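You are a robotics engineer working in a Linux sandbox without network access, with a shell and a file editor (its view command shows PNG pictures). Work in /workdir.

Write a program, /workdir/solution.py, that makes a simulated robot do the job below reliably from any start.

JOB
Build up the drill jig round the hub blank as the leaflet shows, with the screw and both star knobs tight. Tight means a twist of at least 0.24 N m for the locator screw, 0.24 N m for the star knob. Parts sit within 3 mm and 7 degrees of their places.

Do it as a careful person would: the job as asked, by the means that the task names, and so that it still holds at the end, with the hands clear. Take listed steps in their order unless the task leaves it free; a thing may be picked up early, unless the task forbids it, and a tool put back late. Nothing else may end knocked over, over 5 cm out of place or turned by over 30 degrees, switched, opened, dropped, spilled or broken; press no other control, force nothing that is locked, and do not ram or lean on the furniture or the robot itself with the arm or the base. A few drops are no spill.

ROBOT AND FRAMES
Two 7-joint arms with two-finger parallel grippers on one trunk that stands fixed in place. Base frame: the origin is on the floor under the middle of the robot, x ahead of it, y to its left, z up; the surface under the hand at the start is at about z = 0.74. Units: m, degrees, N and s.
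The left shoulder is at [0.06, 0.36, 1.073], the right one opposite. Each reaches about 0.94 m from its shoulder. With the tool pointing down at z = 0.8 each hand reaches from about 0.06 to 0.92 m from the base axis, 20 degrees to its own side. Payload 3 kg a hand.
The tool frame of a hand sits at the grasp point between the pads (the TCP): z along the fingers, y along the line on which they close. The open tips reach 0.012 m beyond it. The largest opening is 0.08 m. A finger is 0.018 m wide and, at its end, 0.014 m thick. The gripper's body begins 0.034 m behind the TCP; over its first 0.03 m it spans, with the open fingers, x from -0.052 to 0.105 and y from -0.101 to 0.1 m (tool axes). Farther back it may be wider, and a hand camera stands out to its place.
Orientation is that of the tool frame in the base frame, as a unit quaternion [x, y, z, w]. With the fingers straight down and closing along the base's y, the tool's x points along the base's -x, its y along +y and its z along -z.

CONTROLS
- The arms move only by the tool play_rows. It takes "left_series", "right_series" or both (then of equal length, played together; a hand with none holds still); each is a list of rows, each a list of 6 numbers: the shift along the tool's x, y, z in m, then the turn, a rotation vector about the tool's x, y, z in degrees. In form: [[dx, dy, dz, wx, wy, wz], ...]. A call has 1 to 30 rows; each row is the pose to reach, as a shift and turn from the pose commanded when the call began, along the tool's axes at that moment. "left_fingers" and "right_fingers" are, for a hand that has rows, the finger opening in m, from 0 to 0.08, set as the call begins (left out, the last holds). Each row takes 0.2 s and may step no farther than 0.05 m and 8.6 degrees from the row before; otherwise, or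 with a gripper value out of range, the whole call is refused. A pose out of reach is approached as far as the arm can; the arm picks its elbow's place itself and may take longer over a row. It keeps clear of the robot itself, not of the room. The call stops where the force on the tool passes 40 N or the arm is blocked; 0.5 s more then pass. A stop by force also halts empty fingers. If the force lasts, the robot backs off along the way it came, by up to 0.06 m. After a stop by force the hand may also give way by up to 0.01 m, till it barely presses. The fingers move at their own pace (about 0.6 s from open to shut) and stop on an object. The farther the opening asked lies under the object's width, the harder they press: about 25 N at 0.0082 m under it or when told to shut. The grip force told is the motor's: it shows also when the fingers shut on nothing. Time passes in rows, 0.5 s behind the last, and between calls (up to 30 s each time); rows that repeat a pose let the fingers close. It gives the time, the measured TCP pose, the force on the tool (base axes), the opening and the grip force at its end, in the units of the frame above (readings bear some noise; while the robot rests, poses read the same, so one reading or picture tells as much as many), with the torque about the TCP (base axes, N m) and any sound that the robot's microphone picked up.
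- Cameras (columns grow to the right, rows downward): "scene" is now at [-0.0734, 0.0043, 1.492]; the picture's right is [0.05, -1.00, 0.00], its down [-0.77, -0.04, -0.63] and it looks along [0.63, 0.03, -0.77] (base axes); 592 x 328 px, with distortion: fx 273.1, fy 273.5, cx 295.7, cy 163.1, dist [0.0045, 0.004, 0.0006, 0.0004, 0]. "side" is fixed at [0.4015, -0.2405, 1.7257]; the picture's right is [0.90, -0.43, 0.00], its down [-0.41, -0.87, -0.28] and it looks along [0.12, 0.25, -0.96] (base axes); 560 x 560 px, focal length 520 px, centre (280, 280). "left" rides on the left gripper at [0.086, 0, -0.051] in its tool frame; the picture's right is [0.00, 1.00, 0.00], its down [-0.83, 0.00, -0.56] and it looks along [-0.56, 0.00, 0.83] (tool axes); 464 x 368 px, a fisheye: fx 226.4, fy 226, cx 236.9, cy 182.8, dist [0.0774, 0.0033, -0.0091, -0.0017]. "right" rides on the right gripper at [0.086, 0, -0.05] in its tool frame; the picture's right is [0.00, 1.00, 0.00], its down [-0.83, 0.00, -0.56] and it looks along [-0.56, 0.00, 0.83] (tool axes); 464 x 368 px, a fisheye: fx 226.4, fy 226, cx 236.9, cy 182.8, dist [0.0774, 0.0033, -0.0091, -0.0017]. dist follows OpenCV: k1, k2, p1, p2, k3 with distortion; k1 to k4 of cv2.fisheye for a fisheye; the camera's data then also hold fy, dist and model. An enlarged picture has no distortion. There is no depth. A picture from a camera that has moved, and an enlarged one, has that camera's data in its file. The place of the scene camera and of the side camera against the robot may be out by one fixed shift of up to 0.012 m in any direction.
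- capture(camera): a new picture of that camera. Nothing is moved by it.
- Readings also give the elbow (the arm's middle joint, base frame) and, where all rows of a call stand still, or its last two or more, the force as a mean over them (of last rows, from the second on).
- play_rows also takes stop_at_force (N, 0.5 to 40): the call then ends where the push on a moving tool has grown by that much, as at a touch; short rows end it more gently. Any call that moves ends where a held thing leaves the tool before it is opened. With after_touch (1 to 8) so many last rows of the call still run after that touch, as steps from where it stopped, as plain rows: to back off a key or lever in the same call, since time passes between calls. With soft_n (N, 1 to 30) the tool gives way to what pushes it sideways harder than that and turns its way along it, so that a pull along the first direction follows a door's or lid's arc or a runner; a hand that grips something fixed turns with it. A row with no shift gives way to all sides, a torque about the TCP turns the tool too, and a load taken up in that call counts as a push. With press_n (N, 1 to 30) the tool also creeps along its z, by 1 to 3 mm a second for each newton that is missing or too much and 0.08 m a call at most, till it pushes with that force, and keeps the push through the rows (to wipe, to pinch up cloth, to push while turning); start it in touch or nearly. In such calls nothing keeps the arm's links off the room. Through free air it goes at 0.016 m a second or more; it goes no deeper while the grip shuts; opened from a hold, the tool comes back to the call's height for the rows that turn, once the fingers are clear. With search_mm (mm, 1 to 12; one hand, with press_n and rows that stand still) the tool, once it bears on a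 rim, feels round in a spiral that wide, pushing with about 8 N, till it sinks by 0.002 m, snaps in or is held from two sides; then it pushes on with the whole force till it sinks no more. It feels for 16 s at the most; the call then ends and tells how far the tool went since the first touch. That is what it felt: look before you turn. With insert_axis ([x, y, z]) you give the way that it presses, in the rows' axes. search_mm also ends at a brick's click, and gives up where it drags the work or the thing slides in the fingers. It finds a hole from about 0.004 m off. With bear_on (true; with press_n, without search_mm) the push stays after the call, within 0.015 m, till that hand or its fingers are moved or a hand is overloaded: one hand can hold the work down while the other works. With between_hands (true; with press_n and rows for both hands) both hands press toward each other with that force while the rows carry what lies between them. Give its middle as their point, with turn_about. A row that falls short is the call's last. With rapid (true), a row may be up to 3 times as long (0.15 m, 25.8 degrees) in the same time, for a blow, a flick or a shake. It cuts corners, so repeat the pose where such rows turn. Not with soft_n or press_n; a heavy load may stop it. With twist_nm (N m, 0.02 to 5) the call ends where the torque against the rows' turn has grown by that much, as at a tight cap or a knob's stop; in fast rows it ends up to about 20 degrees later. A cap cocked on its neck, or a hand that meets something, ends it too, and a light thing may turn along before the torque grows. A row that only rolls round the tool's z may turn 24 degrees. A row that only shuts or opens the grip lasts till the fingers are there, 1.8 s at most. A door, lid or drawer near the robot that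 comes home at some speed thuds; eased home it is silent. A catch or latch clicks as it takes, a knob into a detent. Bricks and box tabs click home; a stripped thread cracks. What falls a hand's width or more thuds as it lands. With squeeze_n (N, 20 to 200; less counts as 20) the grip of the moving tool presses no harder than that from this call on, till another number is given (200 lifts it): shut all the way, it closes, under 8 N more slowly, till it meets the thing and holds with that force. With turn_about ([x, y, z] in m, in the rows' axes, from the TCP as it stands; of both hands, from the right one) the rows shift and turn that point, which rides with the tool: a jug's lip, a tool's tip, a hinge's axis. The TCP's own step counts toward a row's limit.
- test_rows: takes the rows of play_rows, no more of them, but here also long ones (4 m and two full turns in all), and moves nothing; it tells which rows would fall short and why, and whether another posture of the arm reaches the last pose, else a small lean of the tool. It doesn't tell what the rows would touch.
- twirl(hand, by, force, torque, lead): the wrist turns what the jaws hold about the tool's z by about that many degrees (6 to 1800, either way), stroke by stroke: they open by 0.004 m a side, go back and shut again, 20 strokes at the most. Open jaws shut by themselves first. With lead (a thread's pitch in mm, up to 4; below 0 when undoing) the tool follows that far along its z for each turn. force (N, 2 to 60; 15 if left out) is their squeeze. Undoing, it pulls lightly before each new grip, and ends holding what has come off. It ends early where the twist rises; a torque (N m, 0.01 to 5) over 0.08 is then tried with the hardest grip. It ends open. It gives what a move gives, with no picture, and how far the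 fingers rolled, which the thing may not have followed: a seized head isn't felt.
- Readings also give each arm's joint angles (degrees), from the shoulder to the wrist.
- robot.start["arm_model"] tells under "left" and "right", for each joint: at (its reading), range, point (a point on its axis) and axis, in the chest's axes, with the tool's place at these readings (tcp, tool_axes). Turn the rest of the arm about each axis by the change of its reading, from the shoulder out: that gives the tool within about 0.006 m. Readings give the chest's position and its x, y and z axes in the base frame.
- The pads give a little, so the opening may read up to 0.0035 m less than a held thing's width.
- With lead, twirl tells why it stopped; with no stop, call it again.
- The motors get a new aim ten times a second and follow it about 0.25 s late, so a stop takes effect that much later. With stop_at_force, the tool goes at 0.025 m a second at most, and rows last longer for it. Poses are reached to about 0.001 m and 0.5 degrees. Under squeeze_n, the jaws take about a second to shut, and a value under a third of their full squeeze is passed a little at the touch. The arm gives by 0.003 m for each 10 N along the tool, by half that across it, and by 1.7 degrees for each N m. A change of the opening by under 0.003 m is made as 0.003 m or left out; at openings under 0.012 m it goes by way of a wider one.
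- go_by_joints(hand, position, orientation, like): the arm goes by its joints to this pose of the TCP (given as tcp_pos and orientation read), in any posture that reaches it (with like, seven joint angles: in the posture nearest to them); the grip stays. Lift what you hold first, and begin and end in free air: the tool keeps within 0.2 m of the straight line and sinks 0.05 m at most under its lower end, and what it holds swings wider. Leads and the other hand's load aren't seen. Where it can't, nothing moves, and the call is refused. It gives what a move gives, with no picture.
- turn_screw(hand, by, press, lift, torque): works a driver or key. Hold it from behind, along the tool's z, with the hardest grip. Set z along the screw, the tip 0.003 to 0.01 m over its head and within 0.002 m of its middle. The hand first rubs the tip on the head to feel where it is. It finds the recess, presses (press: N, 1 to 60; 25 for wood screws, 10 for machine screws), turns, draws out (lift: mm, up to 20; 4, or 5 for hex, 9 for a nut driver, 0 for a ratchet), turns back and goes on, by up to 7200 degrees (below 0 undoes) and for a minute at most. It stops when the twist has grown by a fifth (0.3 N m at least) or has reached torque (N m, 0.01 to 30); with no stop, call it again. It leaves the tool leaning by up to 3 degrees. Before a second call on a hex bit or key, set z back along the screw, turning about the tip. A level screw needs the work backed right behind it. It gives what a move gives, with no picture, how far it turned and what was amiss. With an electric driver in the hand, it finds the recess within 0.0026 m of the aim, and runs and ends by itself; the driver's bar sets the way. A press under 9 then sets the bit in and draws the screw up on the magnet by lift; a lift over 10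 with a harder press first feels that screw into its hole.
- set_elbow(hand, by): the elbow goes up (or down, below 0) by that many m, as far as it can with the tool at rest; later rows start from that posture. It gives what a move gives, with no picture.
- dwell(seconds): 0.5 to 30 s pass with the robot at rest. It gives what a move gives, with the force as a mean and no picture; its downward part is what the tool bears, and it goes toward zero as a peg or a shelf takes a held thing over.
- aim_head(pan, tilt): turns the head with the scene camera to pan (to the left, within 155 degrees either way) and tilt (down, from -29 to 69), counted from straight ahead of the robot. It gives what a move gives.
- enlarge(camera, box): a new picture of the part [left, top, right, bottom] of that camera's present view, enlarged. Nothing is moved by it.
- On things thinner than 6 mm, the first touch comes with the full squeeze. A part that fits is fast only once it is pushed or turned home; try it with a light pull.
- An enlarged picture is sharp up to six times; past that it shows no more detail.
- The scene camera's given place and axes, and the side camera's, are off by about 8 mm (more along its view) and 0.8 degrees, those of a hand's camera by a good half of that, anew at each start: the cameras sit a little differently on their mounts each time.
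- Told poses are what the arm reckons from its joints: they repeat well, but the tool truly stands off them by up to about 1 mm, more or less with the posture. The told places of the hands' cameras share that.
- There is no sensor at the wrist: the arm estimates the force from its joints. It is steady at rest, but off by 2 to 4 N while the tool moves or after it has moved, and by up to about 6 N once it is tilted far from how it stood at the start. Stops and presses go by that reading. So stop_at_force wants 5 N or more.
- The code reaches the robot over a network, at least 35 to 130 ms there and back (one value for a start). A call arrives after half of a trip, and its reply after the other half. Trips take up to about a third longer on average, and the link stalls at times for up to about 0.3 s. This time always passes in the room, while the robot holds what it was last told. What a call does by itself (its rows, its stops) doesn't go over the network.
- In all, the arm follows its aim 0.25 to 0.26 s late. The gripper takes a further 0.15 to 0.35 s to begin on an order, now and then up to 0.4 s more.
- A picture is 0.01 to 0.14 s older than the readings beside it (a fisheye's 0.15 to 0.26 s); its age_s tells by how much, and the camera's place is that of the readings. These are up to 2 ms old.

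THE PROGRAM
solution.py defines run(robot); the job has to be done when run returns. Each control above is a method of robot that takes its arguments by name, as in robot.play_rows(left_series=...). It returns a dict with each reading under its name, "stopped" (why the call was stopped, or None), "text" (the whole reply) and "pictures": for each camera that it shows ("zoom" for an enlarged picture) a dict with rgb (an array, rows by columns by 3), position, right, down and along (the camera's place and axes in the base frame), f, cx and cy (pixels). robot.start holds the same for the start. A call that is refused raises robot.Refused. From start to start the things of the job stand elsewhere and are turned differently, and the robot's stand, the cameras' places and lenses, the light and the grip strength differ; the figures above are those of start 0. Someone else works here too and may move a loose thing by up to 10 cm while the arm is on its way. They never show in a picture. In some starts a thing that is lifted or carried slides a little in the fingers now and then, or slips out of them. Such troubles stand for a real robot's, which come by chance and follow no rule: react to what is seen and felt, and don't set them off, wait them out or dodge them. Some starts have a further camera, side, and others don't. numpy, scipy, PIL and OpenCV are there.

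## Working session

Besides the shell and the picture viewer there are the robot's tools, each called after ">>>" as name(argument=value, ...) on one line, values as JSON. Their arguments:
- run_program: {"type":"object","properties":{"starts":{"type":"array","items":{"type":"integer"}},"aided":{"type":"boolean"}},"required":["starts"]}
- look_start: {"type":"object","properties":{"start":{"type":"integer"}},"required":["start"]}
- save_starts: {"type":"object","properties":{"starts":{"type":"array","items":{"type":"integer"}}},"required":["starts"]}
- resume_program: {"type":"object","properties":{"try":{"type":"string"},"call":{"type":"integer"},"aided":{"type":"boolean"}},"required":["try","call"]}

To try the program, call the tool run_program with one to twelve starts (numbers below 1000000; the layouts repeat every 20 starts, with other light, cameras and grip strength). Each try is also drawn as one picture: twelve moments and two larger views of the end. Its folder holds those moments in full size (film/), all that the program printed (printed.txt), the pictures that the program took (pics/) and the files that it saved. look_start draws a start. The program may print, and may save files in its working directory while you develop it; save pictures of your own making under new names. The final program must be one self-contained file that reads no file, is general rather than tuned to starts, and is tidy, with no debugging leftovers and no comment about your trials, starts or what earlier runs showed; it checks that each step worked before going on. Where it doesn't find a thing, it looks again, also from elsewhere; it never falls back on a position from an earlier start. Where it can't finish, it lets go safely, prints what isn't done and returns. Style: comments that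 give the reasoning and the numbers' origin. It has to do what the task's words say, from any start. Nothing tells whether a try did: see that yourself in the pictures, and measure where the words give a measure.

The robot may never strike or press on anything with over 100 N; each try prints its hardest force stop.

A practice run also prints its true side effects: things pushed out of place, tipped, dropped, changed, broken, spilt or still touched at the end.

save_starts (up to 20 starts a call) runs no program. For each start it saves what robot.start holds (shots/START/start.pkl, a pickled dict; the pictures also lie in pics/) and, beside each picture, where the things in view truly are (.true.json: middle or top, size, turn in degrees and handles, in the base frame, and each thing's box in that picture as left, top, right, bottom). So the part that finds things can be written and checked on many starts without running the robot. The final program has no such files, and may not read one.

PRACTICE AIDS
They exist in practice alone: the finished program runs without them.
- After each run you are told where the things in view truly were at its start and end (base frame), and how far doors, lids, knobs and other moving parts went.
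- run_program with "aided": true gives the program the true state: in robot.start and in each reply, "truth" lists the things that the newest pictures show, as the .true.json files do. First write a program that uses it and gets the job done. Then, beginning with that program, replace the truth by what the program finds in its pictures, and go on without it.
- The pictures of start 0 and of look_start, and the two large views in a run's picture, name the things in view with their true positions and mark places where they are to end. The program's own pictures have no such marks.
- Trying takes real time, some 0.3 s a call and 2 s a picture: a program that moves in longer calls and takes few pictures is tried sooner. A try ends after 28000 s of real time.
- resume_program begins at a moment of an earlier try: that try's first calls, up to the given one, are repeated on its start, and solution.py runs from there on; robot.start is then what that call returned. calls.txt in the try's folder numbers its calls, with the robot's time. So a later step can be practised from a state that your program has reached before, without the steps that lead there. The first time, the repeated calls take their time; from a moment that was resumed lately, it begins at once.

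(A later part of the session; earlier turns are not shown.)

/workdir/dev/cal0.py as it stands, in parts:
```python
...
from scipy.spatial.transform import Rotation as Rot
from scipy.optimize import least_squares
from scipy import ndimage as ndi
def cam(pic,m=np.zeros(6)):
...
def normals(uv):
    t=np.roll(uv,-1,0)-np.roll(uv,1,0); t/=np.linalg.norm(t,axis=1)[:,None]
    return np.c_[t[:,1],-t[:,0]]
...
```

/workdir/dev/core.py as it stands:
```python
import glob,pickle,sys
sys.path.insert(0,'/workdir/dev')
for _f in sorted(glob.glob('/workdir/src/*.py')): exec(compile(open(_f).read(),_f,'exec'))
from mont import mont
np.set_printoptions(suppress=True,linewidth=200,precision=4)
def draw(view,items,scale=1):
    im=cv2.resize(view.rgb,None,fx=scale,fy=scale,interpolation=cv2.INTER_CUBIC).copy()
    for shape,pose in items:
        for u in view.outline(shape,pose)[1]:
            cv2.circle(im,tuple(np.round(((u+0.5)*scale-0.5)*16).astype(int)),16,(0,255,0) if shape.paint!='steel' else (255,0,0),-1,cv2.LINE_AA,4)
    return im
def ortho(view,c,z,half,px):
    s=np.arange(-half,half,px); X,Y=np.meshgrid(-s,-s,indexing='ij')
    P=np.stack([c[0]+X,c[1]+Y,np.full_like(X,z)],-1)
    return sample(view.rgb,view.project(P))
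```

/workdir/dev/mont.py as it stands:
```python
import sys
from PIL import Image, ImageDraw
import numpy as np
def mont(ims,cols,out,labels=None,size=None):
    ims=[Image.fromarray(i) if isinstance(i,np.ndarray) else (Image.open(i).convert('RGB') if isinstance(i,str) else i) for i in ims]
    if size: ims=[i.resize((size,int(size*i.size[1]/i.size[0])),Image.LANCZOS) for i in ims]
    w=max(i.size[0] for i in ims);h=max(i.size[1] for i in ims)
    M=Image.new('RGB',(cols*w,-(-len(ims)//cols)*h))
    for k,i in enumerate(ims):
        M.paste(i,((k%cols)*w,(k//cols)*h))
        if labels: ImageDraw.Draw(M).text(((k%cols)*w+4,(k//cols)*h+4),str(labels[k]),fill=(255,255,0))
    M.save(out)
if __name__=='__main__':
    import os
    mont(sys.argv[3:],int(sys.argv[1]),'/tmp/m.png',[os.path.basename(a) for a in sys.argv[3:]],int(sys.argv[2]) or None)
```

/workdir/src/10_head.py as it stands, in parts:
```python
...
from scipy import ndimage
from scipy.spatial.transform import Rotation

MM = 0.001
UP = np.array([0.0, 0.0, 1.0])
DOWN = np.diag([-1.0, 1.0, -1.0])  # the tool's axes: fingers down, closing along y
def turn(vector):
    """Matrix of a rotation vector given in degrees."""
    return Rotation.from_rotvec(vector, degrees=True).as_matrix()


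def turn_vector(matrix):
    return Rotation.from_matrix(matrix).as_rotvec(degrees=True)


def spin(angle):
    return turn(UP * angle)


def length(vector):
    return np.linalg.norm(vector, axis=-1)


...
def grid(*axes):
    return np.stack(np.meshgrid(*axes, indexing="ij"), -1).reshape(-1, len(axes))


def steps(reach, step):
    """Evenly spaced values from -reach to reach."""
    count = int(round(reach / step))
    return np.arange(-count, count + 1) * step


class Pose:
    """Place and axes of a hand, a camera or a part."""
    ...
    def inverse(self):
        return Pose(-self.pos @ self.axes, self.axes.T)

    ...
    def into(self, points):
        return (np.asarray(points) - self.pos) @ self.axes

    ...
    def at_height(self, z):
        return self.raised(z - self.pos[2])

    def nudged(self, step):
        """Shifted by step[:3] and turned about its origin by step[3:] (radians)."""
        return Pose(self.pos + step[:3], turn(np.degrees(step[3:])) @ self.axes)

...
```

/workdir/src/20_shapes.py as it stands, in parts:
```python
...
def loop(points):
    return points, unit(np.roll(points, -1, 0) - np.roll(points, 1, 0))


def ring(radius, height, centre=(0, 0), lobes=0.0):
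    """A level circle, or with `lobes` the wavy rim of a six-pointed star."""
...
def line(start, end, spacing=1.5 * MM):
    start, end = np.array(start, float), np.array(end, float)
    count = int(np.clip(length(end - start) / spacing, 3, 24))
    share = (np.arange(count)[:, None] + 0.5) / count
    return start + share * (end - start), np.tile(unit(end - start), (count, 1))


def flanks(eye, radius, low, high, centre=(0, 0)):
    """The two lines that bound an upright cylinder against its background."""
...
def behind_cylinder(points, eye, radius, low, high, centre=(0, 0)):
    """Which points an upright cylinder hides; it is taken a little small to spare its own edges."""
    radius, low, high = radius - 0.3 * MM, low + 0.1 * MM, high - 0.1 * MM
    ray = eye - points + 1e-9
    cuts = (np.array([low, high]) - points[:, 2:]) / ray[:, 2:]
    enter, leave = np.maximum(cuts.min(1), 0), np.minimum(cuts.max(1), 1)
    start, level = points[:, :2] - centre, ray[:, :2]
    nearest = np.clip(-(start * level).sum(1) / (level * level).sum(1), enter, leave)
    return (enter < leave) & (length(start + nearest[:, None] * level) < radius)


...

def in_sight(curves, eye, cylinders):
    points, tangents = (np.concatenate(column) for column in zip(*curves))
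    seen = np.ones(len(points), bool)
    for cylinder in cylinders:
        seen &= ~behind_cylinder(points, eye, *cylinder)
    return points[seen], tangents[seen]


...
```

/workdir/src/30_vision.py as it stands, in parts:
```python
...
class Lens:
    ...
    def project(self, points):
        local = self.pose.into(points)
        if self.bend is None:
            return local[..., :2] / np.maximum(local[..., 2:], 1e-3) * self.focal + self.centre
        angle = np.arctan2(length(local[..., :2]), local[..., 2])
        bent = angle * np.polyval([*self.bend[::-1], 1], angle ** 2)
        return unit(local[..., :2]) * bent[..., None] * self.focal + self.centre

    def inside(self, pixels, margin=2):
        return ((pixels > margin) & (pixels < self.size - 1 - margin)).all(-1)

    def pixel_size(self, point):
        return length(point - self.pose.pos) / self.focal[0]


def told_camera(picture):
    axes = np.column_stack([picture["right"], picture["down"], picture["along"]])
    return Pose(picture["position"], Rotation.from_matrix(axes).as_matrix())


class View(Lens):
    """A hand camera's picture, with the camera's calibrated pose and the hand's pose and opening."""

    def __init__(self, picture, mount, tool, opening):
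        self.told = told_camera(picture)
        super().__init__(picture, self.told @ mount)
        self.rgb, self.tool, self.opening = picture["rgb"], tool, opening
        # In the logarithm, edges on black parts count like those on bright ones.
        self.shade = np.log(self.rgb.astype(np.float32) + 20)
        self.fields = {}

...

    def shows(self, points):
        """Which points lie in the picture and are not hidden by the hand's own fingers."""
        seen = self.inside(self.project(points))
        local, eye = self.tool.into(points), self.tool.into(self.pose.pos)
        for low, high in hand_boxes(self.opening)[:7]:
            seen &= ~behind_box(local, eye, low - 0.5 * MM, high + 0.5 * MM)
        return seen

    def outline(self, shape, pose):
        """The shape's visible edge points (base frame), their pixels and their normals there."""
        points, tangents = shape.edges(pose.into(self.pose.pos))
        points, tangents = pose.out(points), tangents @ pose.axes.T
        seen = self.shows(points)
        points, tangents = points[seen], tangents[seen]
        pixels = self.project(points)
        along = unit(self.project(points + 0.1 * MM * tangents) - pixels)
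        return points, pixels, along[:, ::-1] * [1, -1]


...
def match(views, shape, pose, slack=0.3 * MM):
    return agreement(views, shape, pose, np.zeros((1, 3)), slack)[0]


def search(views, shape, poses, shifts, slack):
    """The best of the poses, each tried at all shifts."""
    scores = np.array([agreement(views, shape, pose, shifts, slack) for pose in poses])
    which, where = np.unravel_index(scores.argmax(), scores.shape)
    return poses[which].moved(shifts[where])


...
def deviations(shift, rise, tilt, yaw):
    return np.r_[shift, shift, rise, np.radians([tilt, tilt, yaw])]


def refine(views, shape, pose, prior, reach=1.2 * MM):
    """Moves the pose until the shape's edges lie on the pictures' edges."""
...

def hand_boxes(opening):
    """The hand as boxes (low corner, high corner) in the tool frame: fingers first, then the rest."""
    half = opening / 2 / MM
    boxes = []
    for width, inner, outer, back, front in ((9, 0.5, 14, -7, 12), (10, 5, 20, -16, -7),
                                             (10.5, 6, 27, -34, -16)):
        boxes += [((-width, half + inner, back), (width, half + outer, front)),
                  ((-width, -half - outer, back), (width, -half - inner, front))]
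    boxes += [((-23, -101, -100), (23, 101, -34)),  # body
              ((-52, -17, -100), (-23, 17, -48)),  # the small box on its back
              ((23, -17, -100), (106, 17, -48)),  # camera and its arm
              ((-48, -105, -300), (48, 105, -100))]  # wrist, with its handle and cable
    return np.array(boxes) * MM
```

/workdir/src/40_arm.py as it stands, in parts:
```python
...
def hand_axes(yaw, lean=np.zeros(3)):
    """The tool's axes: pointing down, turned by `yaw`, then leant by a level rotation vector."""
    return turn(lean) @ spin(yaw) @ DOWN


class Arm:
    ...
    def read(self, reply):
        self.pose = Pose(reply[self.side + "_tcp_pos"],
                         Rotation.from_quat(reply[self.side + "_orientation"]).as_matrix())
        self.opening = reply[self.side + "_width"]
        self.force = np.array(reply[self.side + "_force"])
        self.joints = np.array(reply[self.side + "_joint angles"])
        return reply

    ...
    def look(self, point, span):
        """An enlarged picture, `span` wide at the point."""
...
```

```bash
cd /workdir/runs/005_start0; grep -v -E '^(right|chest|head|left_(elbow|joint|orient|wrist))' log.txt; python3 ../../dev/mont.py 1 0 grip0.0.png grip0.0025.png key.png
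```

```text
goal 0.46 0.037 0.9
0 [-0.1 -0.3  0. ] [0.3732 0.0363 0.9507] [107.831 107.983  33.163] part [519.69  36.9  740.  ]
1 [-0.1 -0.3  0. ] [0.3732 0.0364 0.9508] [107.82  107.973  33.145] part [520.02  37.05 740.  ]
2 [0.  0.1 0.1] [0.3733 0.0366 0.9508] [107.818 107.982  33.141] part [519.88  36.98 740.  ]
goal 0.6 0.037 0.9
0 [ 0.7  0.8 -0.5] [0.5137 0.0378 0.9503] [107.832 108.015  33.099] part [520.56  37.15 740.  ]
1 [ 0.7  0.8 -0.5] [0.5136 0.0377 0.9504] [107.791 107.986  33.128] part [520.23  36.76 740.  ]
2 [ 0.3  0.6 -0.4] [0.5134 0.0376 0.9504] [107.786 107.968  33.128] part [520.17  36.91 740.  ]
goal 0.522 0.037 0.8
0 [-0.4 -0.1  0.2] [0.4349 0.0367 0.8508] [107.812 107.98   33.174] part [520.21  37.1  740.  ]
1 [-0.4 -0.1  0.2] [0.4351 0.0367 0.8509] [107.81  107.988  33.161] part [520.07  36.93 740.  ]
2 [0.  0.  0.5] [0.4352 0.0367 0.851 ] [107.807 107.991  33.16 ] part [519.73  36.87 740.  ]
goal 0.522 0.037 0.9
0 [ 0.1  0.4 -0.2] [0.4351 0.0369 0.9504] [107.77  107.977  33.161] part [519.73  36.78 740.  ]
1 [ 0.1  0.4 -0.2] [0.4351 0.0369 0.9504] [107.782 107.975  33.155] part [519.84  36.8  740.  ]
2 [ 0.   0.3 -0.3] [0.4351 0.0369 0.9504] [107.79  107.973  33.151] part [519.97  36.89 740.  ]
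goal 0.522 0.17 0.9
0 [-0.4  1.2  0.2] [0.4349 0.1704 0.9508] [107.735 107.988  33.103] part [520.19  37.54 740.  ]
1 [-0.4  1.2  0.2] [0.4349 0.1702 0.9508] [107.753 107.994  33.121] part [520.05  37.45 740.  ]
2 [-0.4  0.7  0.2] [0.4348 0.1701 0.9507] [107.785 107.974  33.122] part [519.95  37.6  740.  ]
goal 0.522 0.037 0.9
0 [ 0.3 -0.3 -0.3] [0.4354 0.0368 0.9506] [107.862 107.962  33.166] part [520.22  36.7  740.  ]
1 [ 0.3 -0.3 -0.3] [0.4355 0.0368 0.9505] [107.841 107.959  33.141] part [519.92  37.13 740.  ]
2 [ 0.4  0.2 -0.2] [0.4355 0.0371 0.9506] [107.813 107.954  33.13 ] part [519.89  37.1  740.  ]
[0.3, 0, 0] [522.3  37.  900. ] [ 0.   0.1 -0.2]
[0.3, 0, 0] [522.6  37.  900. ] [-0.2  0.2 -0.2]
[0, 0.3, 0] [522.6  37.3 900. ] [-0.3 -0.2 -0.2]
[0, 0.3, 0] [522.6  37.6 900. ] [-0.3 -0.5 -0.2]
[0, 0, 0.3] [522.6  37.6 900.3] [-0.2 -0.4 -0.5]
[0, 0, 0.3] [522.6  37.6 900.6] [-0.3 -0.5 -0.8]
[-1, 0, 0] [521.6  37.6 900.6] [-0.1  0.2  0.1]
[0, -1, 0] [521.6  36.6 900.6] [ 0.1 -0.  -0.1]
[0, 0, -1] [521.6  36.6 899.6] [ 0.  -0.  -0.2]
t: 34.6
left_tcp_pos: [0.5198, 0.0372, 0.7669]
left_force: [0.3, 0.0, 1.2]
left_mean force: [0.25, 0.06, 1.18]
left_width: 0.0235
left_finger_force: 24.3
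left joints allow a turn about the tool's z of: [280.0, -120.0]
in tool [-0.64 -0.62 26.8 ] 0.25772845012327905 0.5775667696283204 0.0401
in tool [-1.27 -0.33 26.9 ] 1.6635001709897623 0.5122785932942456 0.0235
in tool [ 1.52 -0.39 26.8 ] 1.280900599353807 0.4418484161123104 0.0235
stopped in row 7 (left hand): the force on the tool changed by as much as was asked; the commanded pose now lies on the row's line, as far along as the tool got [0.5197 0.0375 0.767 ] [0.8 0.4 1.2]
[0.5197 0.0375 0.767 ] [1.  0.3 1.2] [0.5197 0.0375 0.767 ]
t: 45.5
left_tcp_pos: [0.5229, 0.0372, 0.7668]
left_force: [0.5, -0.4, 0.5]
left_mean force: [0.41, -0.47, 0.5]
left_width: 0.0235
left_finger_force: 25.2
left joints allow a turn about the tool's z of: [280.0, -120.0]
in tool [ 2.93 -0.41 26.8 ] 0.45966885145007635 0.5512073991526406 0.0405
in tool [ 1.92 -0.44 26.8 ] 1.858996621113838 0.5051320531789626 0.0235
in tool [ 2.97 -0.02 26.8 ] 0.7630571846612006 0.4723559008498934 0.0235
stopped in row 7 (left hand): the force on the tool changed by as much as was asked; the commanded pose now lies on the row's line, as far along as the tool got [0.5226 0.0372 0.7669] [-0.1  0.4  1.2]
[0.5226 0.0372 0.7668] [-0.1  0.4  1.2] [0.5226 0.0372 0.7669]
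```

View /tmp/m.png

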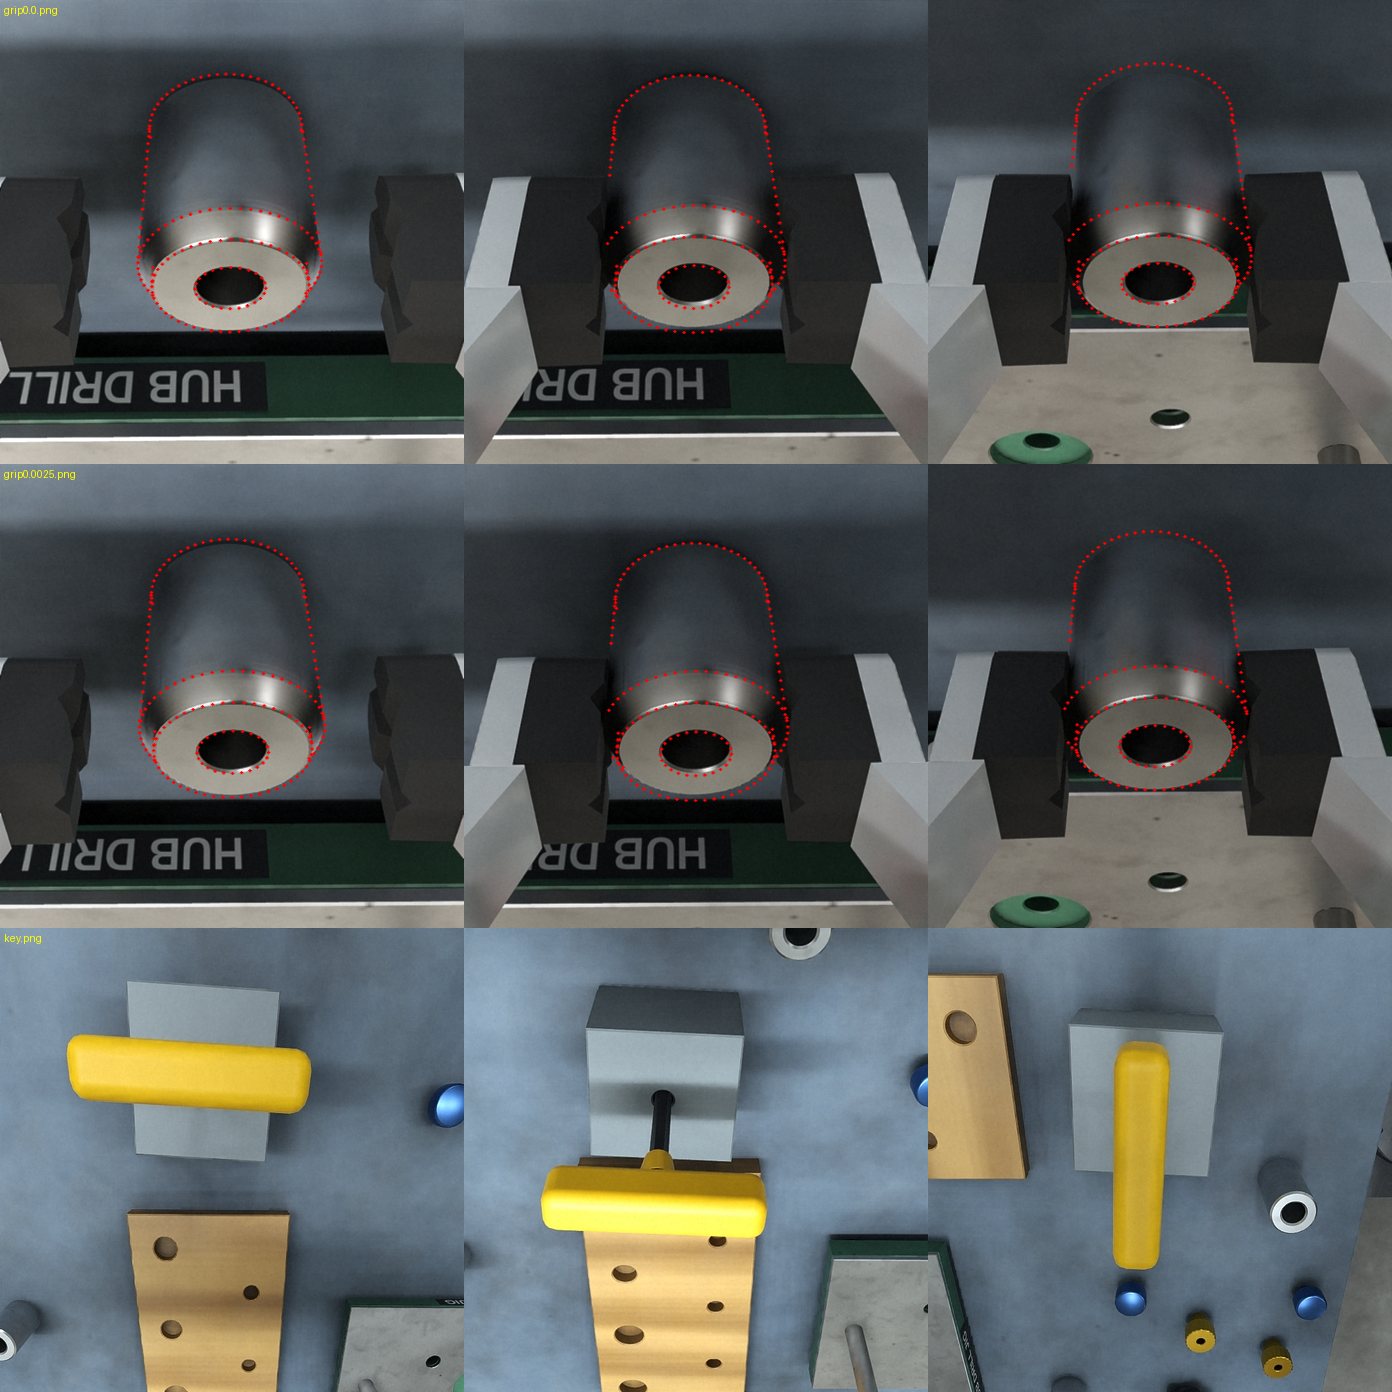

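```bash
cd /workdir; python3 - <<'EOF'
s=open('src/20_shapes.py').read()
a=s.index('def in_sight')
s=s[:a]+'''class Shape:
    cylinders = ()  # (radius, from, to[, centre]) of what hides things behind it

    def hides(self, points, eye):
        hidden = np.zeros(len(points), bool)
        for cylinder in self.cylinders:
            hidden |= behind_cylinder(points, eye, *cylinder)
        return hidden

    def edges(self, eye):
        points, tangents = (np.concatenate(column) for column in zip(*self.curves(eye)))
        seen = ~self.hides(points, eye)
        return points[seen], tangents[seen]


class Turned(Shape):
    """A stack of cylinders (radius, from, to) with circular edges (radius, height)."""

    def __init__(self, name, paint, stack, rings, lobes=0.0):
        self.name, self.paint, self.lobes = name, paint, lobes * MM
        self.stack = np.array(stack) * MM
        self.height = self.stack[-1, 2]
        widest = self.stack[:, 0].max()
        self.radius = widest + self.lobes
        self.rings = [ring(r, h, lobes=self.lobes * (r > 0.8 * widest)) for r, h in np.array(rings) * MM]
        self.cylinders = [(r - self.lobes * (r == widest) / 2, low, high) for r, low, high in self.stack]
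        self.smooth = [row for row in self.stack if not (lobes and row[0] == widest)]

    def curves(self, eye):
        return self.rings + [flank for row in self.smooth for flank in flanks(eye, *row)]


def level(radius, angle, height=0.0):
    return np.array([radius * np.cos(np.radians(angle)), radius * np.sin(np.radians(angle)), height])


class Base(Shape):
    """The jig's base; its x points from the recess to the single rear hole, the studs lie on y."""
    name, paint = "jig base", "steel"
    half = np.array([55, 90]) * MM
    height, stud_top, stud_radius = 20 * MM, 86 * MM, 5 * MM
    holes = [level(36 * MM, angle, 20 * MM) for angle in (0, 120, 240)]
    studs = [level(72 * MM, angle) for angle in (90, -90)]
    cylinders = [(5 * MM, 20 * MM, 86 * MM, stud[:2]) for stud in studs]

    def curves(self, eye):
        corners = [np.r_[self.half * signs, self.height] for signs in ((1, 1), (1, -1), (-1, -1), (-1, 1))]
        curves = [line(a, b) for a, b in zip(corners, corners[1:] + corners[:1])]
        curves += [ring(12.5 * MM, self.height)]
        curves += [ring(4.5 * MM, self.height, hole[:2]) for hole in self.holes]
        for stud in self.studs:
            curves += flanks(eye, self.stud_radius, self.height, self.stud_top - 14 * MM, stud[:2])
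            curves += [ring(4.2 * MM, self.stud_top, stud[:2])]
        return curves


class Plate(Shape):
    """The bush plate: a rhombus with round corners, long along y, with a handle in its middle."""
    name, paint = "bush plate", "red"
    thickness, height = 12 * MM, 37 * MM
    large_holes = [level(35 * MM, angle, 12 * MM) for angle in (135, -45)]
    small_holes = [level(35 * MM, angle, 12 * MM) for angle in (45, -135)]
    cylinders = [(9 * MM, 12 * MM, 26 * MM), (10 * MM, 26 * MM, 36 * MM)]

    def __init__(self):
        # The rim is the hull of four circles: its reach in a direction is the largest of theirs.
        angle = np.radians(np.arange(0, 360, 2))
        self.normals = np.c_[np.cos(angle), np.sin(angle)]
        circles = np.array([(0, 72, 15), (0, -72, 15), (16, 0, 36), (-16, 0, 36)]) * MM
        reaches = self.normals @ circles[:, :2].T + circles[:, 2]
        self.reach, touched = reaches.max(1), circles[reaches.argmax(1)]
        hull = touched[:, :2] + touched[:, 2:] * self.normals
        hull = np.vstack([hull, hull[:1]])
        run = np.r_[0, np.cumsum(length(np.diff(hull, axis=0)))]
        even = np.linspace(0, run[-1], 120, endpoint=False)
        self.rim = np.c_[np.interp(even, run, hull[:, 0]), np.interp(even, run, hull[:, 1])]

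    def curves(self, eye):
        curves = [loop(np.c_[self.rim, np.full(len(self.rim), self.thickness)])]
        for holes, radius in ((self.large_holes, 8.7), (self.small_holes, 6.7), (Base.studs, 6.0)):
            curves += [ring(radius * MM, self.thickness, hole[:2]) for hole in holes]
        return curves + flanks(eye, *self.cylinders[1])

    def hides(self, points, eye):
        hidden = super().hides(points, eye)
        for height in (0, self.thickness - 0.1 * MM):
            share = (height - points[:, 2]) / (eye[2] - points[:, 2])
            crossing = points[:, :2] + share[:, None] * (eye - points)[:, :2]
            hidden |= (share > 0) & (crossing @ self.normals.T < self.reach).all(1)
        return hidden


BASE, PLATE = Base(), Plate()
LOCATOR = Turned("centre locator", "steel", [(12, 0, 24.3), (10, 24.3, 27)],
                 [(12, 0.3), (12, 24.3), (10, 27), (4.4, 27), (4.4, 0)])
SCREW = Turned("locator screw", "black", [(4, 0, 33.4), (9, 33.4, 35), (6.5, 35, 43)],
               [(4, 0), (9, 34.7), (6.5, 42.6), (3.3, 43)])
BUTTON = Turned("rest button", "blue", [(4, 0, 9), (9, 9, 18.5)], [(4, 0.5), (9, 9.3), (9, 18)])
HUB = Turned("hub blank", "steel", [(46, 0, 10), (20, 10, 28)],
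             [(46, 0.5), (46, 10), (20, 10), (20, 28), (12.4, 28), (12.4, 0)])
SLEEVE = Turned("spacer sleeve", "steel", [(11, 0, 42)],
                [(11, 0.7), (11, 41), (10.2, 42), (5.5, 41.2), (5.5, 0.8)])
KNOB = Turned("star knob", "black", [(10, 0, 9), (16, 9, 23)],
              [(10, 0), (16, 10), (16, 22), (6.4, 23), (6.4, 0)], lobes=2)
LARGE_BUSH = Turned("large drill bush", "black", [(8, 0, 10), (11, 10, 22)],
                    [(8, 0.7), (11, 10.3), (11, 22), (4.4, 22), (4.4, 0)])
SMALL_BUSH = Turned("small drill bush", "brass", [(6, 0, 10), (9, 10, 22)],
                    [(6, 0.7), (9, 10.3), (8.9, 22), (2.5, 22), (2.5, 0)])


'''
s=s.replace("    start, level = points[:, :2] - centre, ray[:, :2]\n    nearest = np.clip(-(start * level).sum(1) / (level * level).sum(1), enter, leave)\n    return (enter < leave) & (length(start + nearest[:, None] * level) < radius)",
"    start, run = points[:, :2] - centre, ray[:, :2]\n    nearest = np.clip(-(start * run).sum(1) / (run * run).sum(1), enter, leave)\n    return (enter < leave) & (length(start + nearest[:, None] * run) < radius)")
open('src/20_shapes.py','w').write(s)
s=open('src/30_vision.py').read()
s=s.replace("""    def __init__(self, picture, mount, tool, opening):
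        self.told = told_camera(picture)
        super().__init__(picture, self.told @ mount)
        self.rgb, self.tool, self.opening = picture["rgb"], tool, opening
""","""    def __init__(self, picture, mount, tool, opening):
        self.told = told_camera(picture)
        super().__init__(picture, self.told @ mount)
        self.rgb, self.tool, self.opening = picture["rgb"], tool, opening
        self.blockers = []  # (shape, pose) of things known to stand in the picture
""")
s=s.replace("""    def shows(self, points):
        \"\"\"Which points lie in the picture and are not hidden by the hand's own fingers.\"\"\"
        seen = self.inside(self.project(points))
""","""    def shows(self, points, own=None):
        \"\"\"Which points lie in the picture, hidden neither by the fingers nor by another shape.\"\"\"
        seen = self.inside(self.project(points))
        for shape, pose in self.blockers:
            if shape is not own:
                seen &= ~shape.hides(pose.into(points), pose.into(self.pose.pos))
""")
s=s.replace("seen = self.shows(points)","seen = self.shows(points, shape)")
s=s.replace("def hand_boxes(opening):",'''def fit_mount(views, fits, jig):
    """The camera's offset on its mount, and the jig's pose, from the jig as fitted in each view alone."""
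    marks = np.array([*BASE.holes, *(stud + UP * BASE.height for stud in BASE.studs)])
    seen = [view.project(fit.out(marks)) for view, fit in zip(views, fits)]
    prior = np.r_[[5 * MM] * 3, np.radians([0.5] * 3), deviations(0.02, 0.02, 0.1, 10)]

    def unpack(values):
        return Pose(np.zeros(3)).nudged(values[:6]), jig.nudged(values[6:])

    def errors(values):
        mount, pose = unpack(values)
        gaps = []
        for view, pixels in zip(views, seen):
            view.pose = view.told @ mount
            gaps.append((view.project(pose.out(marks)) - pixels) * view.pixel_size(pose.pos))
        return np.r_[np.ravel(gaps) / (0.3 * MM), values / prior]

    best = least_squares(errors, np.zeros(12), x_scale=prior, loss="soft_l1").x
    return *unpack(best), np.sqrt(np.mean(errors(best)[:-12] ** 2)) * 0.3 * MM


def hand_boxes(opening):''')
open('src/30_vision.py','w').write(s)
s=open('src/10_head.py').read()
s=s.replace("from scipy.spatial","from scipy.optimize import least_squares\nfrom scipy.spatial")
open('src/10_head.py','w').write(s)
EOF
cat >> dev/core.py <<'EOF'
def pack(v,tag=''):
    return dict(tag=tag,pic=dict(rgb=v.rgb,position=v.told.pos,right=v.told.axes[:,0],down=v.told.axes[:,1],along=v.told.axes[:,2],f=v.focal[0],fy=v.focal[1],cx=v.centre[0],cy=v.centre[1],dist=v.bend,model='fisheye' if v.bend is not None else None),tool=(v.tool.pos,v.tool.axes),opening=v.opening,mount=((v.told.inverse()@v.pose).pos,(v.told.inverse()@v.pose).axes))
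def unpack(d,mount=None):
    v=View(d['pic'],mount or Pose(*d['mount']),Pose(*d['tool']),d['opening']); v.tag=d['tag']; return v
EOF
cat > solution.py <<'EOF'
exec(open('/workdir/dev/core.py').read())
import time
def run(robot):
    out=sys.stdout; sys.stdout=open('log.txt','w'); t0=time.time()
    arms=[Arm(robot,'left'),Arm(robot,'right')]
    B=[np.array(t['centre']) for t in robot.start['truth'] if t['name']=='jig base'][0]
    jig=Pose([B[0],B[1],0.74]); D=[]
    park=lambda a:a.go(a.aim.at_height(max(1.0,a.aim.pos[2])),Pose([0.35,a.sign*0.5,1.05],DOWN))
    park(arms[1])
    for a in arms:
        views=[];fits=[]
        for yaw,off,z,lean in ((20,0.04,0.15,0),(-60,0.04,0.15,0),(-150,0.04,0.15,0),(-90,0.0,0.17,-20),(-90,0.02,0.17,22),(-30,0.0,0.22,0)):
            R=spin(a.sign*yaw)@DOWN
            g=Pose(jig.pos+UP*z-off*R[:,0],R@turn([0,lean,0]))
            st=a.go(g,rest=1)
            v=a.look(jig.pos+UP*0.03,0.22); D.append(pack(v,a.side+' cal'))
            p=search([v],BASE,[Pose(jig.pos,spin(k)) for k in (-1,0,1)],grid(steps(0.012,0.001),steps(0.012,0.001),[0]),1*MM)
            p=refine([v],BASE,p,deviations(0.01,0.005,0.5,3),2*MM)
            print(a.side,st,(a.pose.pos-g.pos)*1e3,a.joints,p.pos,p.yaw,p.tilt,match([v],BASE,p))
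            views.append(v);fits.append(p)
        a.mount,j,e=fit_mount(views,fits,jig)
        print(a.mount.pos*1e3,turn_vector(a.mount.axes),j.pos,j.yaw,j.tilt,e*1e3)
        for k,(x,y) in enumerate([(-0.07,0.04),(-0.07,0.2),(-0.2,0.2),(-0.2,0.04),(-0.33,0.04),(-0.33,0.2)] if a.sign>0 else [(-0.07,-0.13),(-0.07,-0.3),(-0.2,-0.3),(-0.2,-0.13),(-0.33,-0.13),(-0.33,-0.3)]):
            st=a.go(Pose(jig.pos+[x+0.086,y,0.23],DOWN))
            pic=robot.enlarge(camera=a.side,box=[121,10,353,242])['pictures']['zoom']
            D.append(pack(View(pic,a.mount,a.pose,a.opening),a.side+' survey'))
        if a.sign<0:
            for x,y,yaw in ((-0.09,-0.17,0),(-0.24,-0.17,0),(-0.17,-0.17,90)):
                a.go(Pose(jig.pos+[x,y,0.21],hand_axes(yaw)),rest=1); D.append(pack(a.look(jig.pos+[-0.17,-0.17,0.08],0.2),'key'))
        park(a)
    pickle.dump(D,open('views.pkl','wb'))
    print(time.time()-t0)
    sys.stdout=out
EOF
```

```text
(no output)
```

>>> run_program(starts=[0,12,27], aided=true)

```text
start 0: the program ran to its end; ended at 77 s after 57 calls; force stops 0; side effects: none; picture: runs/006_start0/film.png
truly, at the start (base frame, m): jig base middle [0.635, 0.01, 0.783], turned -90.0 degrees; centre locator middle [0.522, 0.037, 0.753], turned 99.0 degrees; rest button middle [0.52, 0.128, 0.749], turned -4.0 degrees; rest button middle [0.375, -0.044, 0.749], turned 58.0 degrees; rest button middle [0.478, -0.047, 0.749], turned 29.0 degrees; hub blank middle [0.663, 0.191, 0.754], turned -134.0 degrees; bush plate middle [0.433, 0.18, 0.759], turned -88.0 degrees; spacer sleeve middle [0.399, -0.116, 0.761], turned -118.0 degrees; spacer sleeve middle [0.595, -0.288, 0.761], turned -159.0 degrees; large drill bush middle [0.751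, -0.03, 0.751], turned 105.0 degrees; large drill bush middle [0.741, -0.092, 0.751], turned -14.0 degrees; small drill bush middle [0.389, -0.001, 0.751], turned 37.0 degrees; small drill bush middle [0.437, -0.022, 0.751], turned 158.0 degrees; locator screw middle [0.755, 0.08, 0.761], turned -90.0 degrees; star knob middle [0.443, 0.044, 0.751], turned 73.0 degrees; star knob middle [0.628, -0.343, 0.751], turned 81.0 degrees
truly, at the end (base frame, m): jig base middle [0.635, 0.01, 0.783], turned -90.0 degrees; centre locator middle [0.522, 0.037, 0.753], turned 99.0 degrees; rest button middle [0.52, 0.128, 0.749], turned -4.0 degrees; rest button middle [0.375, -0.044, 0.749], turned 58.0 degrees; rest button middle [0.478, -0.047, 0.749], turned 29.0 degrees; hub blank middle [0.663, 0.191, 0.754], turned -134.0 degrees; bush plate middle [0.433, 0.18, 0.759], turned -88.0 degrees; spacer sleeve middle [0.399, -0.116, 0.761], turned -118.0 degrees; spacer sleeve middle [0.595, -0.288, 0.761], turned -159.0 degrees; large drill bush middle [0.751, -0.03, 0.751], turned 105.0 degrees; large drill bush middle [0.741, -0.092, 0.751], turned -14.0 degrees; small drill bush middle [0.389, -0.001, 0.751], turned 37.0 degrees; small drill bush middle [0.437, -0.022, 0.751], turned 158.0 degrees; locator screw middle [0.755, 0.08, 0.761], turned -90.0 degrees; star knob middle [0.443, 0.044, 0.751], turned 73.0 degrees; star knob middle [0.628, -0.343, 0.751], turned 81.0 degrees

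start 12: the program ran to its end; ended at 78 s after 57 calls; force stops 0; side effects: none; picture: runs/006_start12/film.png
truly, at the start (base frame, m): jig base middle [0.685, -0.04, 0.783], turned -90.0 degrees; centre locator middle [0.615, 0.094, 0.753], turned -1.0 degrees; rest button middle [0.724, -0.245, 0.755], turned -141.0 degrees; rest button middle [0.776, -0.191, 0.749], turned -78.0 degrees; rest button middle [0.761, -0.37, 0.749], turned 115.0 degrees; hub blank middle [0.725, 0.157, 0.754], turned 35.0 degrees; bush plate middle [0.505, 0.137, 0.759], turned -85.0 degrees; spacer sleeve middle [0.569, -0.139, 0.761], turned 26.0 degrees; spacer sleeve middle [0.711, -0.363, 0.761], turned -135.0 degrees; large drill bush middle [0.778, -0.323, 0.751], turned -129.0 degrees; large drill bush middle [0.514, -0.333, 0.751], turned -130.0 degrees; small drill bush middle [0.787, -0.06, 0.751], turned -127.0 degrees; small drill bush middle [0.514, -0.134, 0.751], turned 27.0 degrees; locator screw middle [0.453, -0.08, 0.761], turned 50.0 degrees; star knob middle [0.573, -0.018, 0.751], turned -118.0 degrees; star knob middle [0.459, 0.009, 0.751], turned -105.0 degrees
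truly, at the end (base frame, m): jig base middle [0.685, -0.04, 0.783], turned -90.0 degrees; centre locator middle [0.615, 0.094, 0.753], turned -1.0 degrees; rest button middle [0.724, -0.245, 0.755], turned -141.0 degrees; rest button middle [0.776, -0.191, 0.749], turned -78.0 degrees; rest button middle [0.761, -0.37, 0.749], turned 115.0 degrees; hub blank middle [0.725, 0.157, 0.754], turned 35.0 degrees; bush plate middle [0.505, 0.137, 0.759], turned -85.0 degrees; spacer sleeve middle [0.569, -0.139, 0.761], turned 26.0 degrees; spacer sleeve middle [0.711, -0.363, 0.761], turned -135.0 degrees; large drill bush middle [0.778, -0.323, 0.751], turned -129.0 degrees; large drill bush middle [0.514, -0.333, 0.751], turned -130.0 degrees; small drill bush middle [0.787, -0.06, 0.751], turned -127.0 degrees; small drill bush middle [0.514, -0.134, 0.751], turned 27.0 degrees; locator screw middle [0.453, -0.08, 0.761], turned 50.0 degrees; star knob middle [0.573, -0.018, 0.751], turned -118.0 degrees; star knob middle [0.459, 0.009, 0.751], turned -105.0 degrees

start 27: the program ran to its end; ended at 79 s after 57 calls; force stops 0; side effects: none; picture: runs/006_start27/film.png
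truly, at the start (base frame, m): jig base middle [0.535, 0.01, 0.783], turned -90.0 degrees; centre locator middle [0.632, 0.065, 0.753], turned 57.0 degrees; rest button middle [0.642, 0.149, 0.749], turned 81.0 degrees; rest button middle [0.352, 0.032, 0.749], turned -118.0 degrees; rest button middle [0.633, -0.014, 0.749], turned -26.0 degrees; hub blank middle [0.558, 0.182, 0.754], turned -78.0 degrees; bush plate middle [0.322, 0.244, 0.759], turned -122.0 degrees; spacer sleeve middle [0.397, -0.175, 0.761], turned 162.0 degrees; spacer sleeve middle [0.293, 0.088, 0.761], turned -42.0 degrees; large drill bush middle [0.579, -0.288, 0.751], turned 71.0 degrees; large drill bush middle [0.442, -0.053, 0.751], turned 60.0 degrees; small drill bush middle [0.474, -0.252, 0.751], turned 68.0 degrees; small drill bush middle [0.303, -0.054, 0.751], turned -160.0 degrees; locator screw middle [0.565, 0.267, 0.761], turned 43.0 degrees; star knob middle [0.648, -0.072, 0.751], turned -140.0 degrees; star knob middle [0.391, -0.27, 0.751], turned -14.0 degrees
truly, at the end (base frame, m): jig base middle [0.535, 0.01, 0.783], turned -90.0 degrees; centre locator middle [0.632, 0.065, 0.753], turned 57.0 degrees; rest button middle [0.642, 0.149, 0.749], turned 81.0 degrees; rest button middle [0.352, 0.032, 0.749], turned -118.0 degrees; rest button middle [0.633, -0.014, 0.749], turned -26.0 degrees; hub blank middle [0.558, 0.182, 0.754], turned -78.0 degrees; bush plate middle [0.322, 0.244, 0.759], turned -122.0 degrees; spacer sleeve middle [0.397, -0.175, 0.761], turned 162.0 degrees; spacer sleeve middle [0.293, 0.088, 0.761], turned -42.0 degrees; large drill bush middle [0.579, -0.288, 0.751], turned 71.0 degrees; large drill bush middle [0.442, -0.053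, 0.751], turned 60.0 degrees; small drill bush middle [0.474, -0.252, 0.751], turned 68.0 degrees; small drill bush middle [0.303, -0.054, 0.751], turned -160.0 degrees; locator screw middle [0.565, 0.267, 0.761], turned 43.0 degrees; star knob middle [0.648, -0.072, 0.751], turned -140.0 degrees; star knob middle [0.391, -0.27, 0.751], turned -14.0 degrees
```

```bash
cd /workdir; ls runs; cat runs/00[678]*/log.txt | cut -c1-200
```

```text
002_start0
003_start0
004_start0
005_start0
006_start0
006_start12
006_start27
left None [-0.0877  0.0192 -0.6   ] [24.1 38.   5.7 90.8 -4.5 51.4 51.3] [0.6325 0.0103 0.7351] 0.5909122259722518 0.0567319445882802 0.8625992225101263
left None [-0.1    0.041 -0.3  ] [ 17.   41.4  19.9  87.5 -16.4  53.8 -18. ] [0.6338 0.011  0.7353] 0.4434773207236323 0.5516386666196896 0.851040626375531
left None [-0.259 -0.3   -0.4  ] [  1.9  37.1  36.9 102.  -28.3  50.3 -98.3] [0.6345 0.0089 0.7352] 0.5671229773223672 0.30602705259257895 0.918512374942036
left None [-0.3  0.3  0. ] [ -5.1  34.7  36.9 106.7  -3.7  35.7 -62.3] [0.634  0.0088 0.7351] 0.26107685852418966 0.6031469654981058 0.8828143301264514
left None [-0.3  0.2  0.2] [ 24.4  43.4  17.8  78.5 -29.9  76.5 -39.3] [0.6352 0.0115 0.7359] 0.47929615311751644 0.2754896531384939 0.9312545830737639
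left None [-0.3  0.4  0.5] [17.8 28.7 15.7 96.2 -8.9 56.3  6.5] [0.6334 0.0109 0.7352] 0.5559221137819571 0.25016029892083447 0.7867855679620114
[-1.3832  2.9074 -2.6098] [ 0.0691 -0.14    0.6021] [0.6334 0.0096 0.739 ] -0.07465739183280849 0.014665380752537729 0.16853314141307393
right None [-0.7877  0.1808 -0.5   ] [21.2 40.2 11.2 87.5 -9.  53.2 55.2] [0.6269 0.0104 0.7455] -0.38907316216393073 0.21415386797090646 0.8685497052860446
right None [ 0.2    0.059 -0.5  ] [ 15.2  44.7  24.7  83.5 -20.8  56.3 -14.7] [0.6332 0.0035 0.745 ] -0.39945681537271854 0.28749201694195653 0.8478495510902371
right None [ 0.141 -0.1   -0.3  ] [ -0.3  41.5  42.3  98.4 -33.7  53.5 -94.3] [0.6424 0.0106 0.7456] -0.4294358504018169 0.19380844396048447 0.8895727725104489
right None [ 0.1 -0.3  0.3] [ -7.7  38.6  41.9 104.3 -11.1  36.4 -56.1] [0.6378 0.003  0.7425] -0.33029903936954225 0.2188747465643647 0.7929448899016593
right None [-0.2  0.   0.3] [ 23.2  46.9  22.6  73.8 -33.1  79.6 -37.8] [0.6379 0.0073 0.7473] -0.2804159323860686 0.36578269059418 0.9168165381856663
right None [ 0.3 -0.5 -0.4] [ 15.3  31.5  20.9  92.8 -12.5  58.   10.1] [0.6301 0.0053 0.7448] -0.3031644643066819 0.43475380022820936 0.824793986768045
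[3.8399 3.0553 8.7907] [ 0.1325 -0.1213 -0.1054] [0.6344 0.0113 0.7397] -0.3340840318242855 0.010718837360916347 0.29611152816985503
110.43317556381226
left None [-0.6877  0.0192  0.1   ] [28.1 52.1  3.4 65.7 -2.9 62.3 51.2] [ 0.6885 -0.0412  0.7409] -0.11035976382974469 0.2841326742375281 0.7981179262024709
left None [-0.1   -0.059  0.   ] [ 24.8  56.6  15.9  59.3 -14.8  65.9 -20.2] [ 0.6834 -0.0431  0.7406] -0.20539379549340467 0.3625659524784214 0.8213774292850345
left None [-0.159 -0.4   -0.3  ] [  12.    47.7   31.6   81.2  -27.    58.8 -100.7] [ 0.6812 -0.0381  0.741 ] -0.039850046911780956 0.1288016081698448 0.8990111323674146
left None [-0.4 -0.4  0.2] [  5.   44.4  31.1  88.   -5.1  42.9 -60.1] [ 0.682  -0.0418  0.7411] -0.18308252078160633 0.21459265075169945 0.8657795473920576
left None [-0.3 -0.5 -0.3] [ 34.1  64.7  11.3  39.5 -26.8  91.2 -47. ] [ 0.6818 -0.0417  0.7403] -0.16024459578090341 0.19386507156484176 0.9089099341804002
left None [-0.4 -0.1 -0.4] [24.7 42.1 11.4 73.5 -8.3 65.3  6.6] [ 0.6856 -0.0438  0.7408] -0.13048102277098378 0.25646110440224834 0.7765365617424531
[ 1.9591 -1.8739 -1.114 ] [0.1178 0.2925 0.1162] [ 0.6849 -0.0393  0.7405] -0.10168918216398366 0.01588585927025914 0.16020028024001257
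right None [-0.1877 -0.6192 -0.8   ] [16.4 44.3 11.  80.4 -9.2 56.2 49.5] [ 0.6882 -0.0431  0.7406] -0.025671790264048422 0.6940312610525724 0.8213132401992184
right None [-0.3   -0.641 -0.2  ] [ 11.1  47.6  24.3  78.1 -20.9  58.6 -20.8] [ 0.6894 -0.0369  0.7402] -0.07037319715598639 0.9253328257001053 0.8419503273436263
right None [-0.159 -0.3   -0.1  ] [  -4.6   43.8   41.9   94.3  -34.2   55.4 -100.4] [ 0.6832 -0.0354  0.7408] -0.16925336465532217 0.7879731935485056 0.8800180758363413
right None [ 0.2  0.1 -0.7] [-11.1  42.2  41.2  97.6 -11.6  41.4 -61.6] [ 0.6877 -0.0352  0.7415] -0.13257477159073586 0.8166417859510724 0.8165344499309606
right None [ 0.1  0.3 -0.5] [ 19.5  49.5  21.3  69.  -34.4  80.1 -43.2] [ 0.688  -0.0353  0.7399] 0.05066325492034107 0.9329102601674232 0.917846086557031
right None [ 0.  -0.5  0.1] [  9.3  35.1  22.3  87.4 -14.6  60.3   5.2] [ 0.6912 -0.0387  0.7407] 0.020401827642148207 0.8031622447346619 0.8026758879568031
[ 2.0988  0.1535 -1.8196] [ 0.9183  0.0989 -0.1083] [ 0.6854 -0.0394  0.7411] 0.09608321058352534 0.0191587171791135 0.11641004568168753
110.8812255859375
left None [-0.1877 -0.1808 -0.1   ] [ 27.3  24.6   6.2 113.4  -3.4  42.2  55.2] [0.5384 0.0143 0.7323] -0.559924223088077 0.33588226083756684 0.851170695221184
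left None [0.3   0.341 0.3  ] [ 18.9  28.2  20.2 109.6 -13.4  44.7 -13.5] [0.5384 0.0071 0.7323] -0.6878545723681305 0.3392755472898516 0.8590819160380356
left None [ 0.041 -0.2    0.6  ] [  2.8  24.3  37.8 121.1 -22.1  41.5 -95. ] [0.5306 0.0064 0.7322] -0.5979849400222512 0.20915046140287757 0.9212711063897782
left None [0.  0.1 0.5] [ -5.9  21.4  40.3 126.7   7.6  26.4 -65.5] [0.5357 0.0029 0.7339] -0.7521135560115768 0.25860770419177315 0.8630755377873222
left None [-0.2  0.2  0.7] [ 24.2  30.   21.  101.1 -28.1  69.5 -31.4] [0.5353 0.0084 0.7314] -0.6670462705745555 0.3477797057728566 0.9159108245667985
left None [-0.3  0.7  0.2] [ 18.9  15.1  18.2 116.9  -6.2  48.8  10.5] [0.5395 0.0092 0.7322] -0.6242292079591324 0.0976894745953214 0.7969070958163064
[-2.7517  0.3836 -8.7   ] [ 0.1746  0.3311 -0.193 ] [0.5341 0.0107 0.7395] -0.3165873185424822 0.035181999200463054 0.16871071480482222
right None [ 0.1123  0.1808 -0.2   ] [ 19.1  27.2  16.6 110.5 -10.8  43.8  62. ] [0.5272 0.0055 0.7443] -0.8047882575486724 0.5491738681800956 0.8684623038494766
right None [ 0.1   -0.141  0.3  ] [ 11.9  32.2  29.9 106.2 -21.6  47.3  -7.3] [0.5377 0.0016 0.7438] -0.3855436749396655 0.4338617141746591 0.8489063162850609
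right None [-0.459 -0.4    0.2  ] [ -5.3  31.2  48.9 117.4 -33.3  45.9 -86.4] [0.5427 0.0138 0.7444] -0.448296083760567 0.7192572546816455 0.8946475198537334
right None [-0.4 -0.1 -0.2] [-14.3  27.8  49.9 124.6  -8.6  26.4 -52.4] [0.5419 0.0037 0.7417] -0.5383841587053045 0.4529090298607931 0.7879663842051735
right None [-0.5  0.1  0.1] [ 18.4  34.5  30.2  96.8 -33.   73.4 -27.8] [0.5422 0.007  0.7461] -0.10990084525121238 0.6692117528201287 0.9105604306183416
right None [ 0.1 -0.2  0.3] [ 11.3  18.4  28.1 113.9 -11.3  50.3  15.3] [0.5337 0.0006 0.7441] -0.24584283275500127 0.40589371796277646 0.8214373364043568
[5.0659 1.2958 6.9729] [-0.149   0.6016  0.0923] [0.5345 0.0103 0.7394] -0.17950057195336377 0.039818894217254056 0.32332709416506705
112.29911589622498
```

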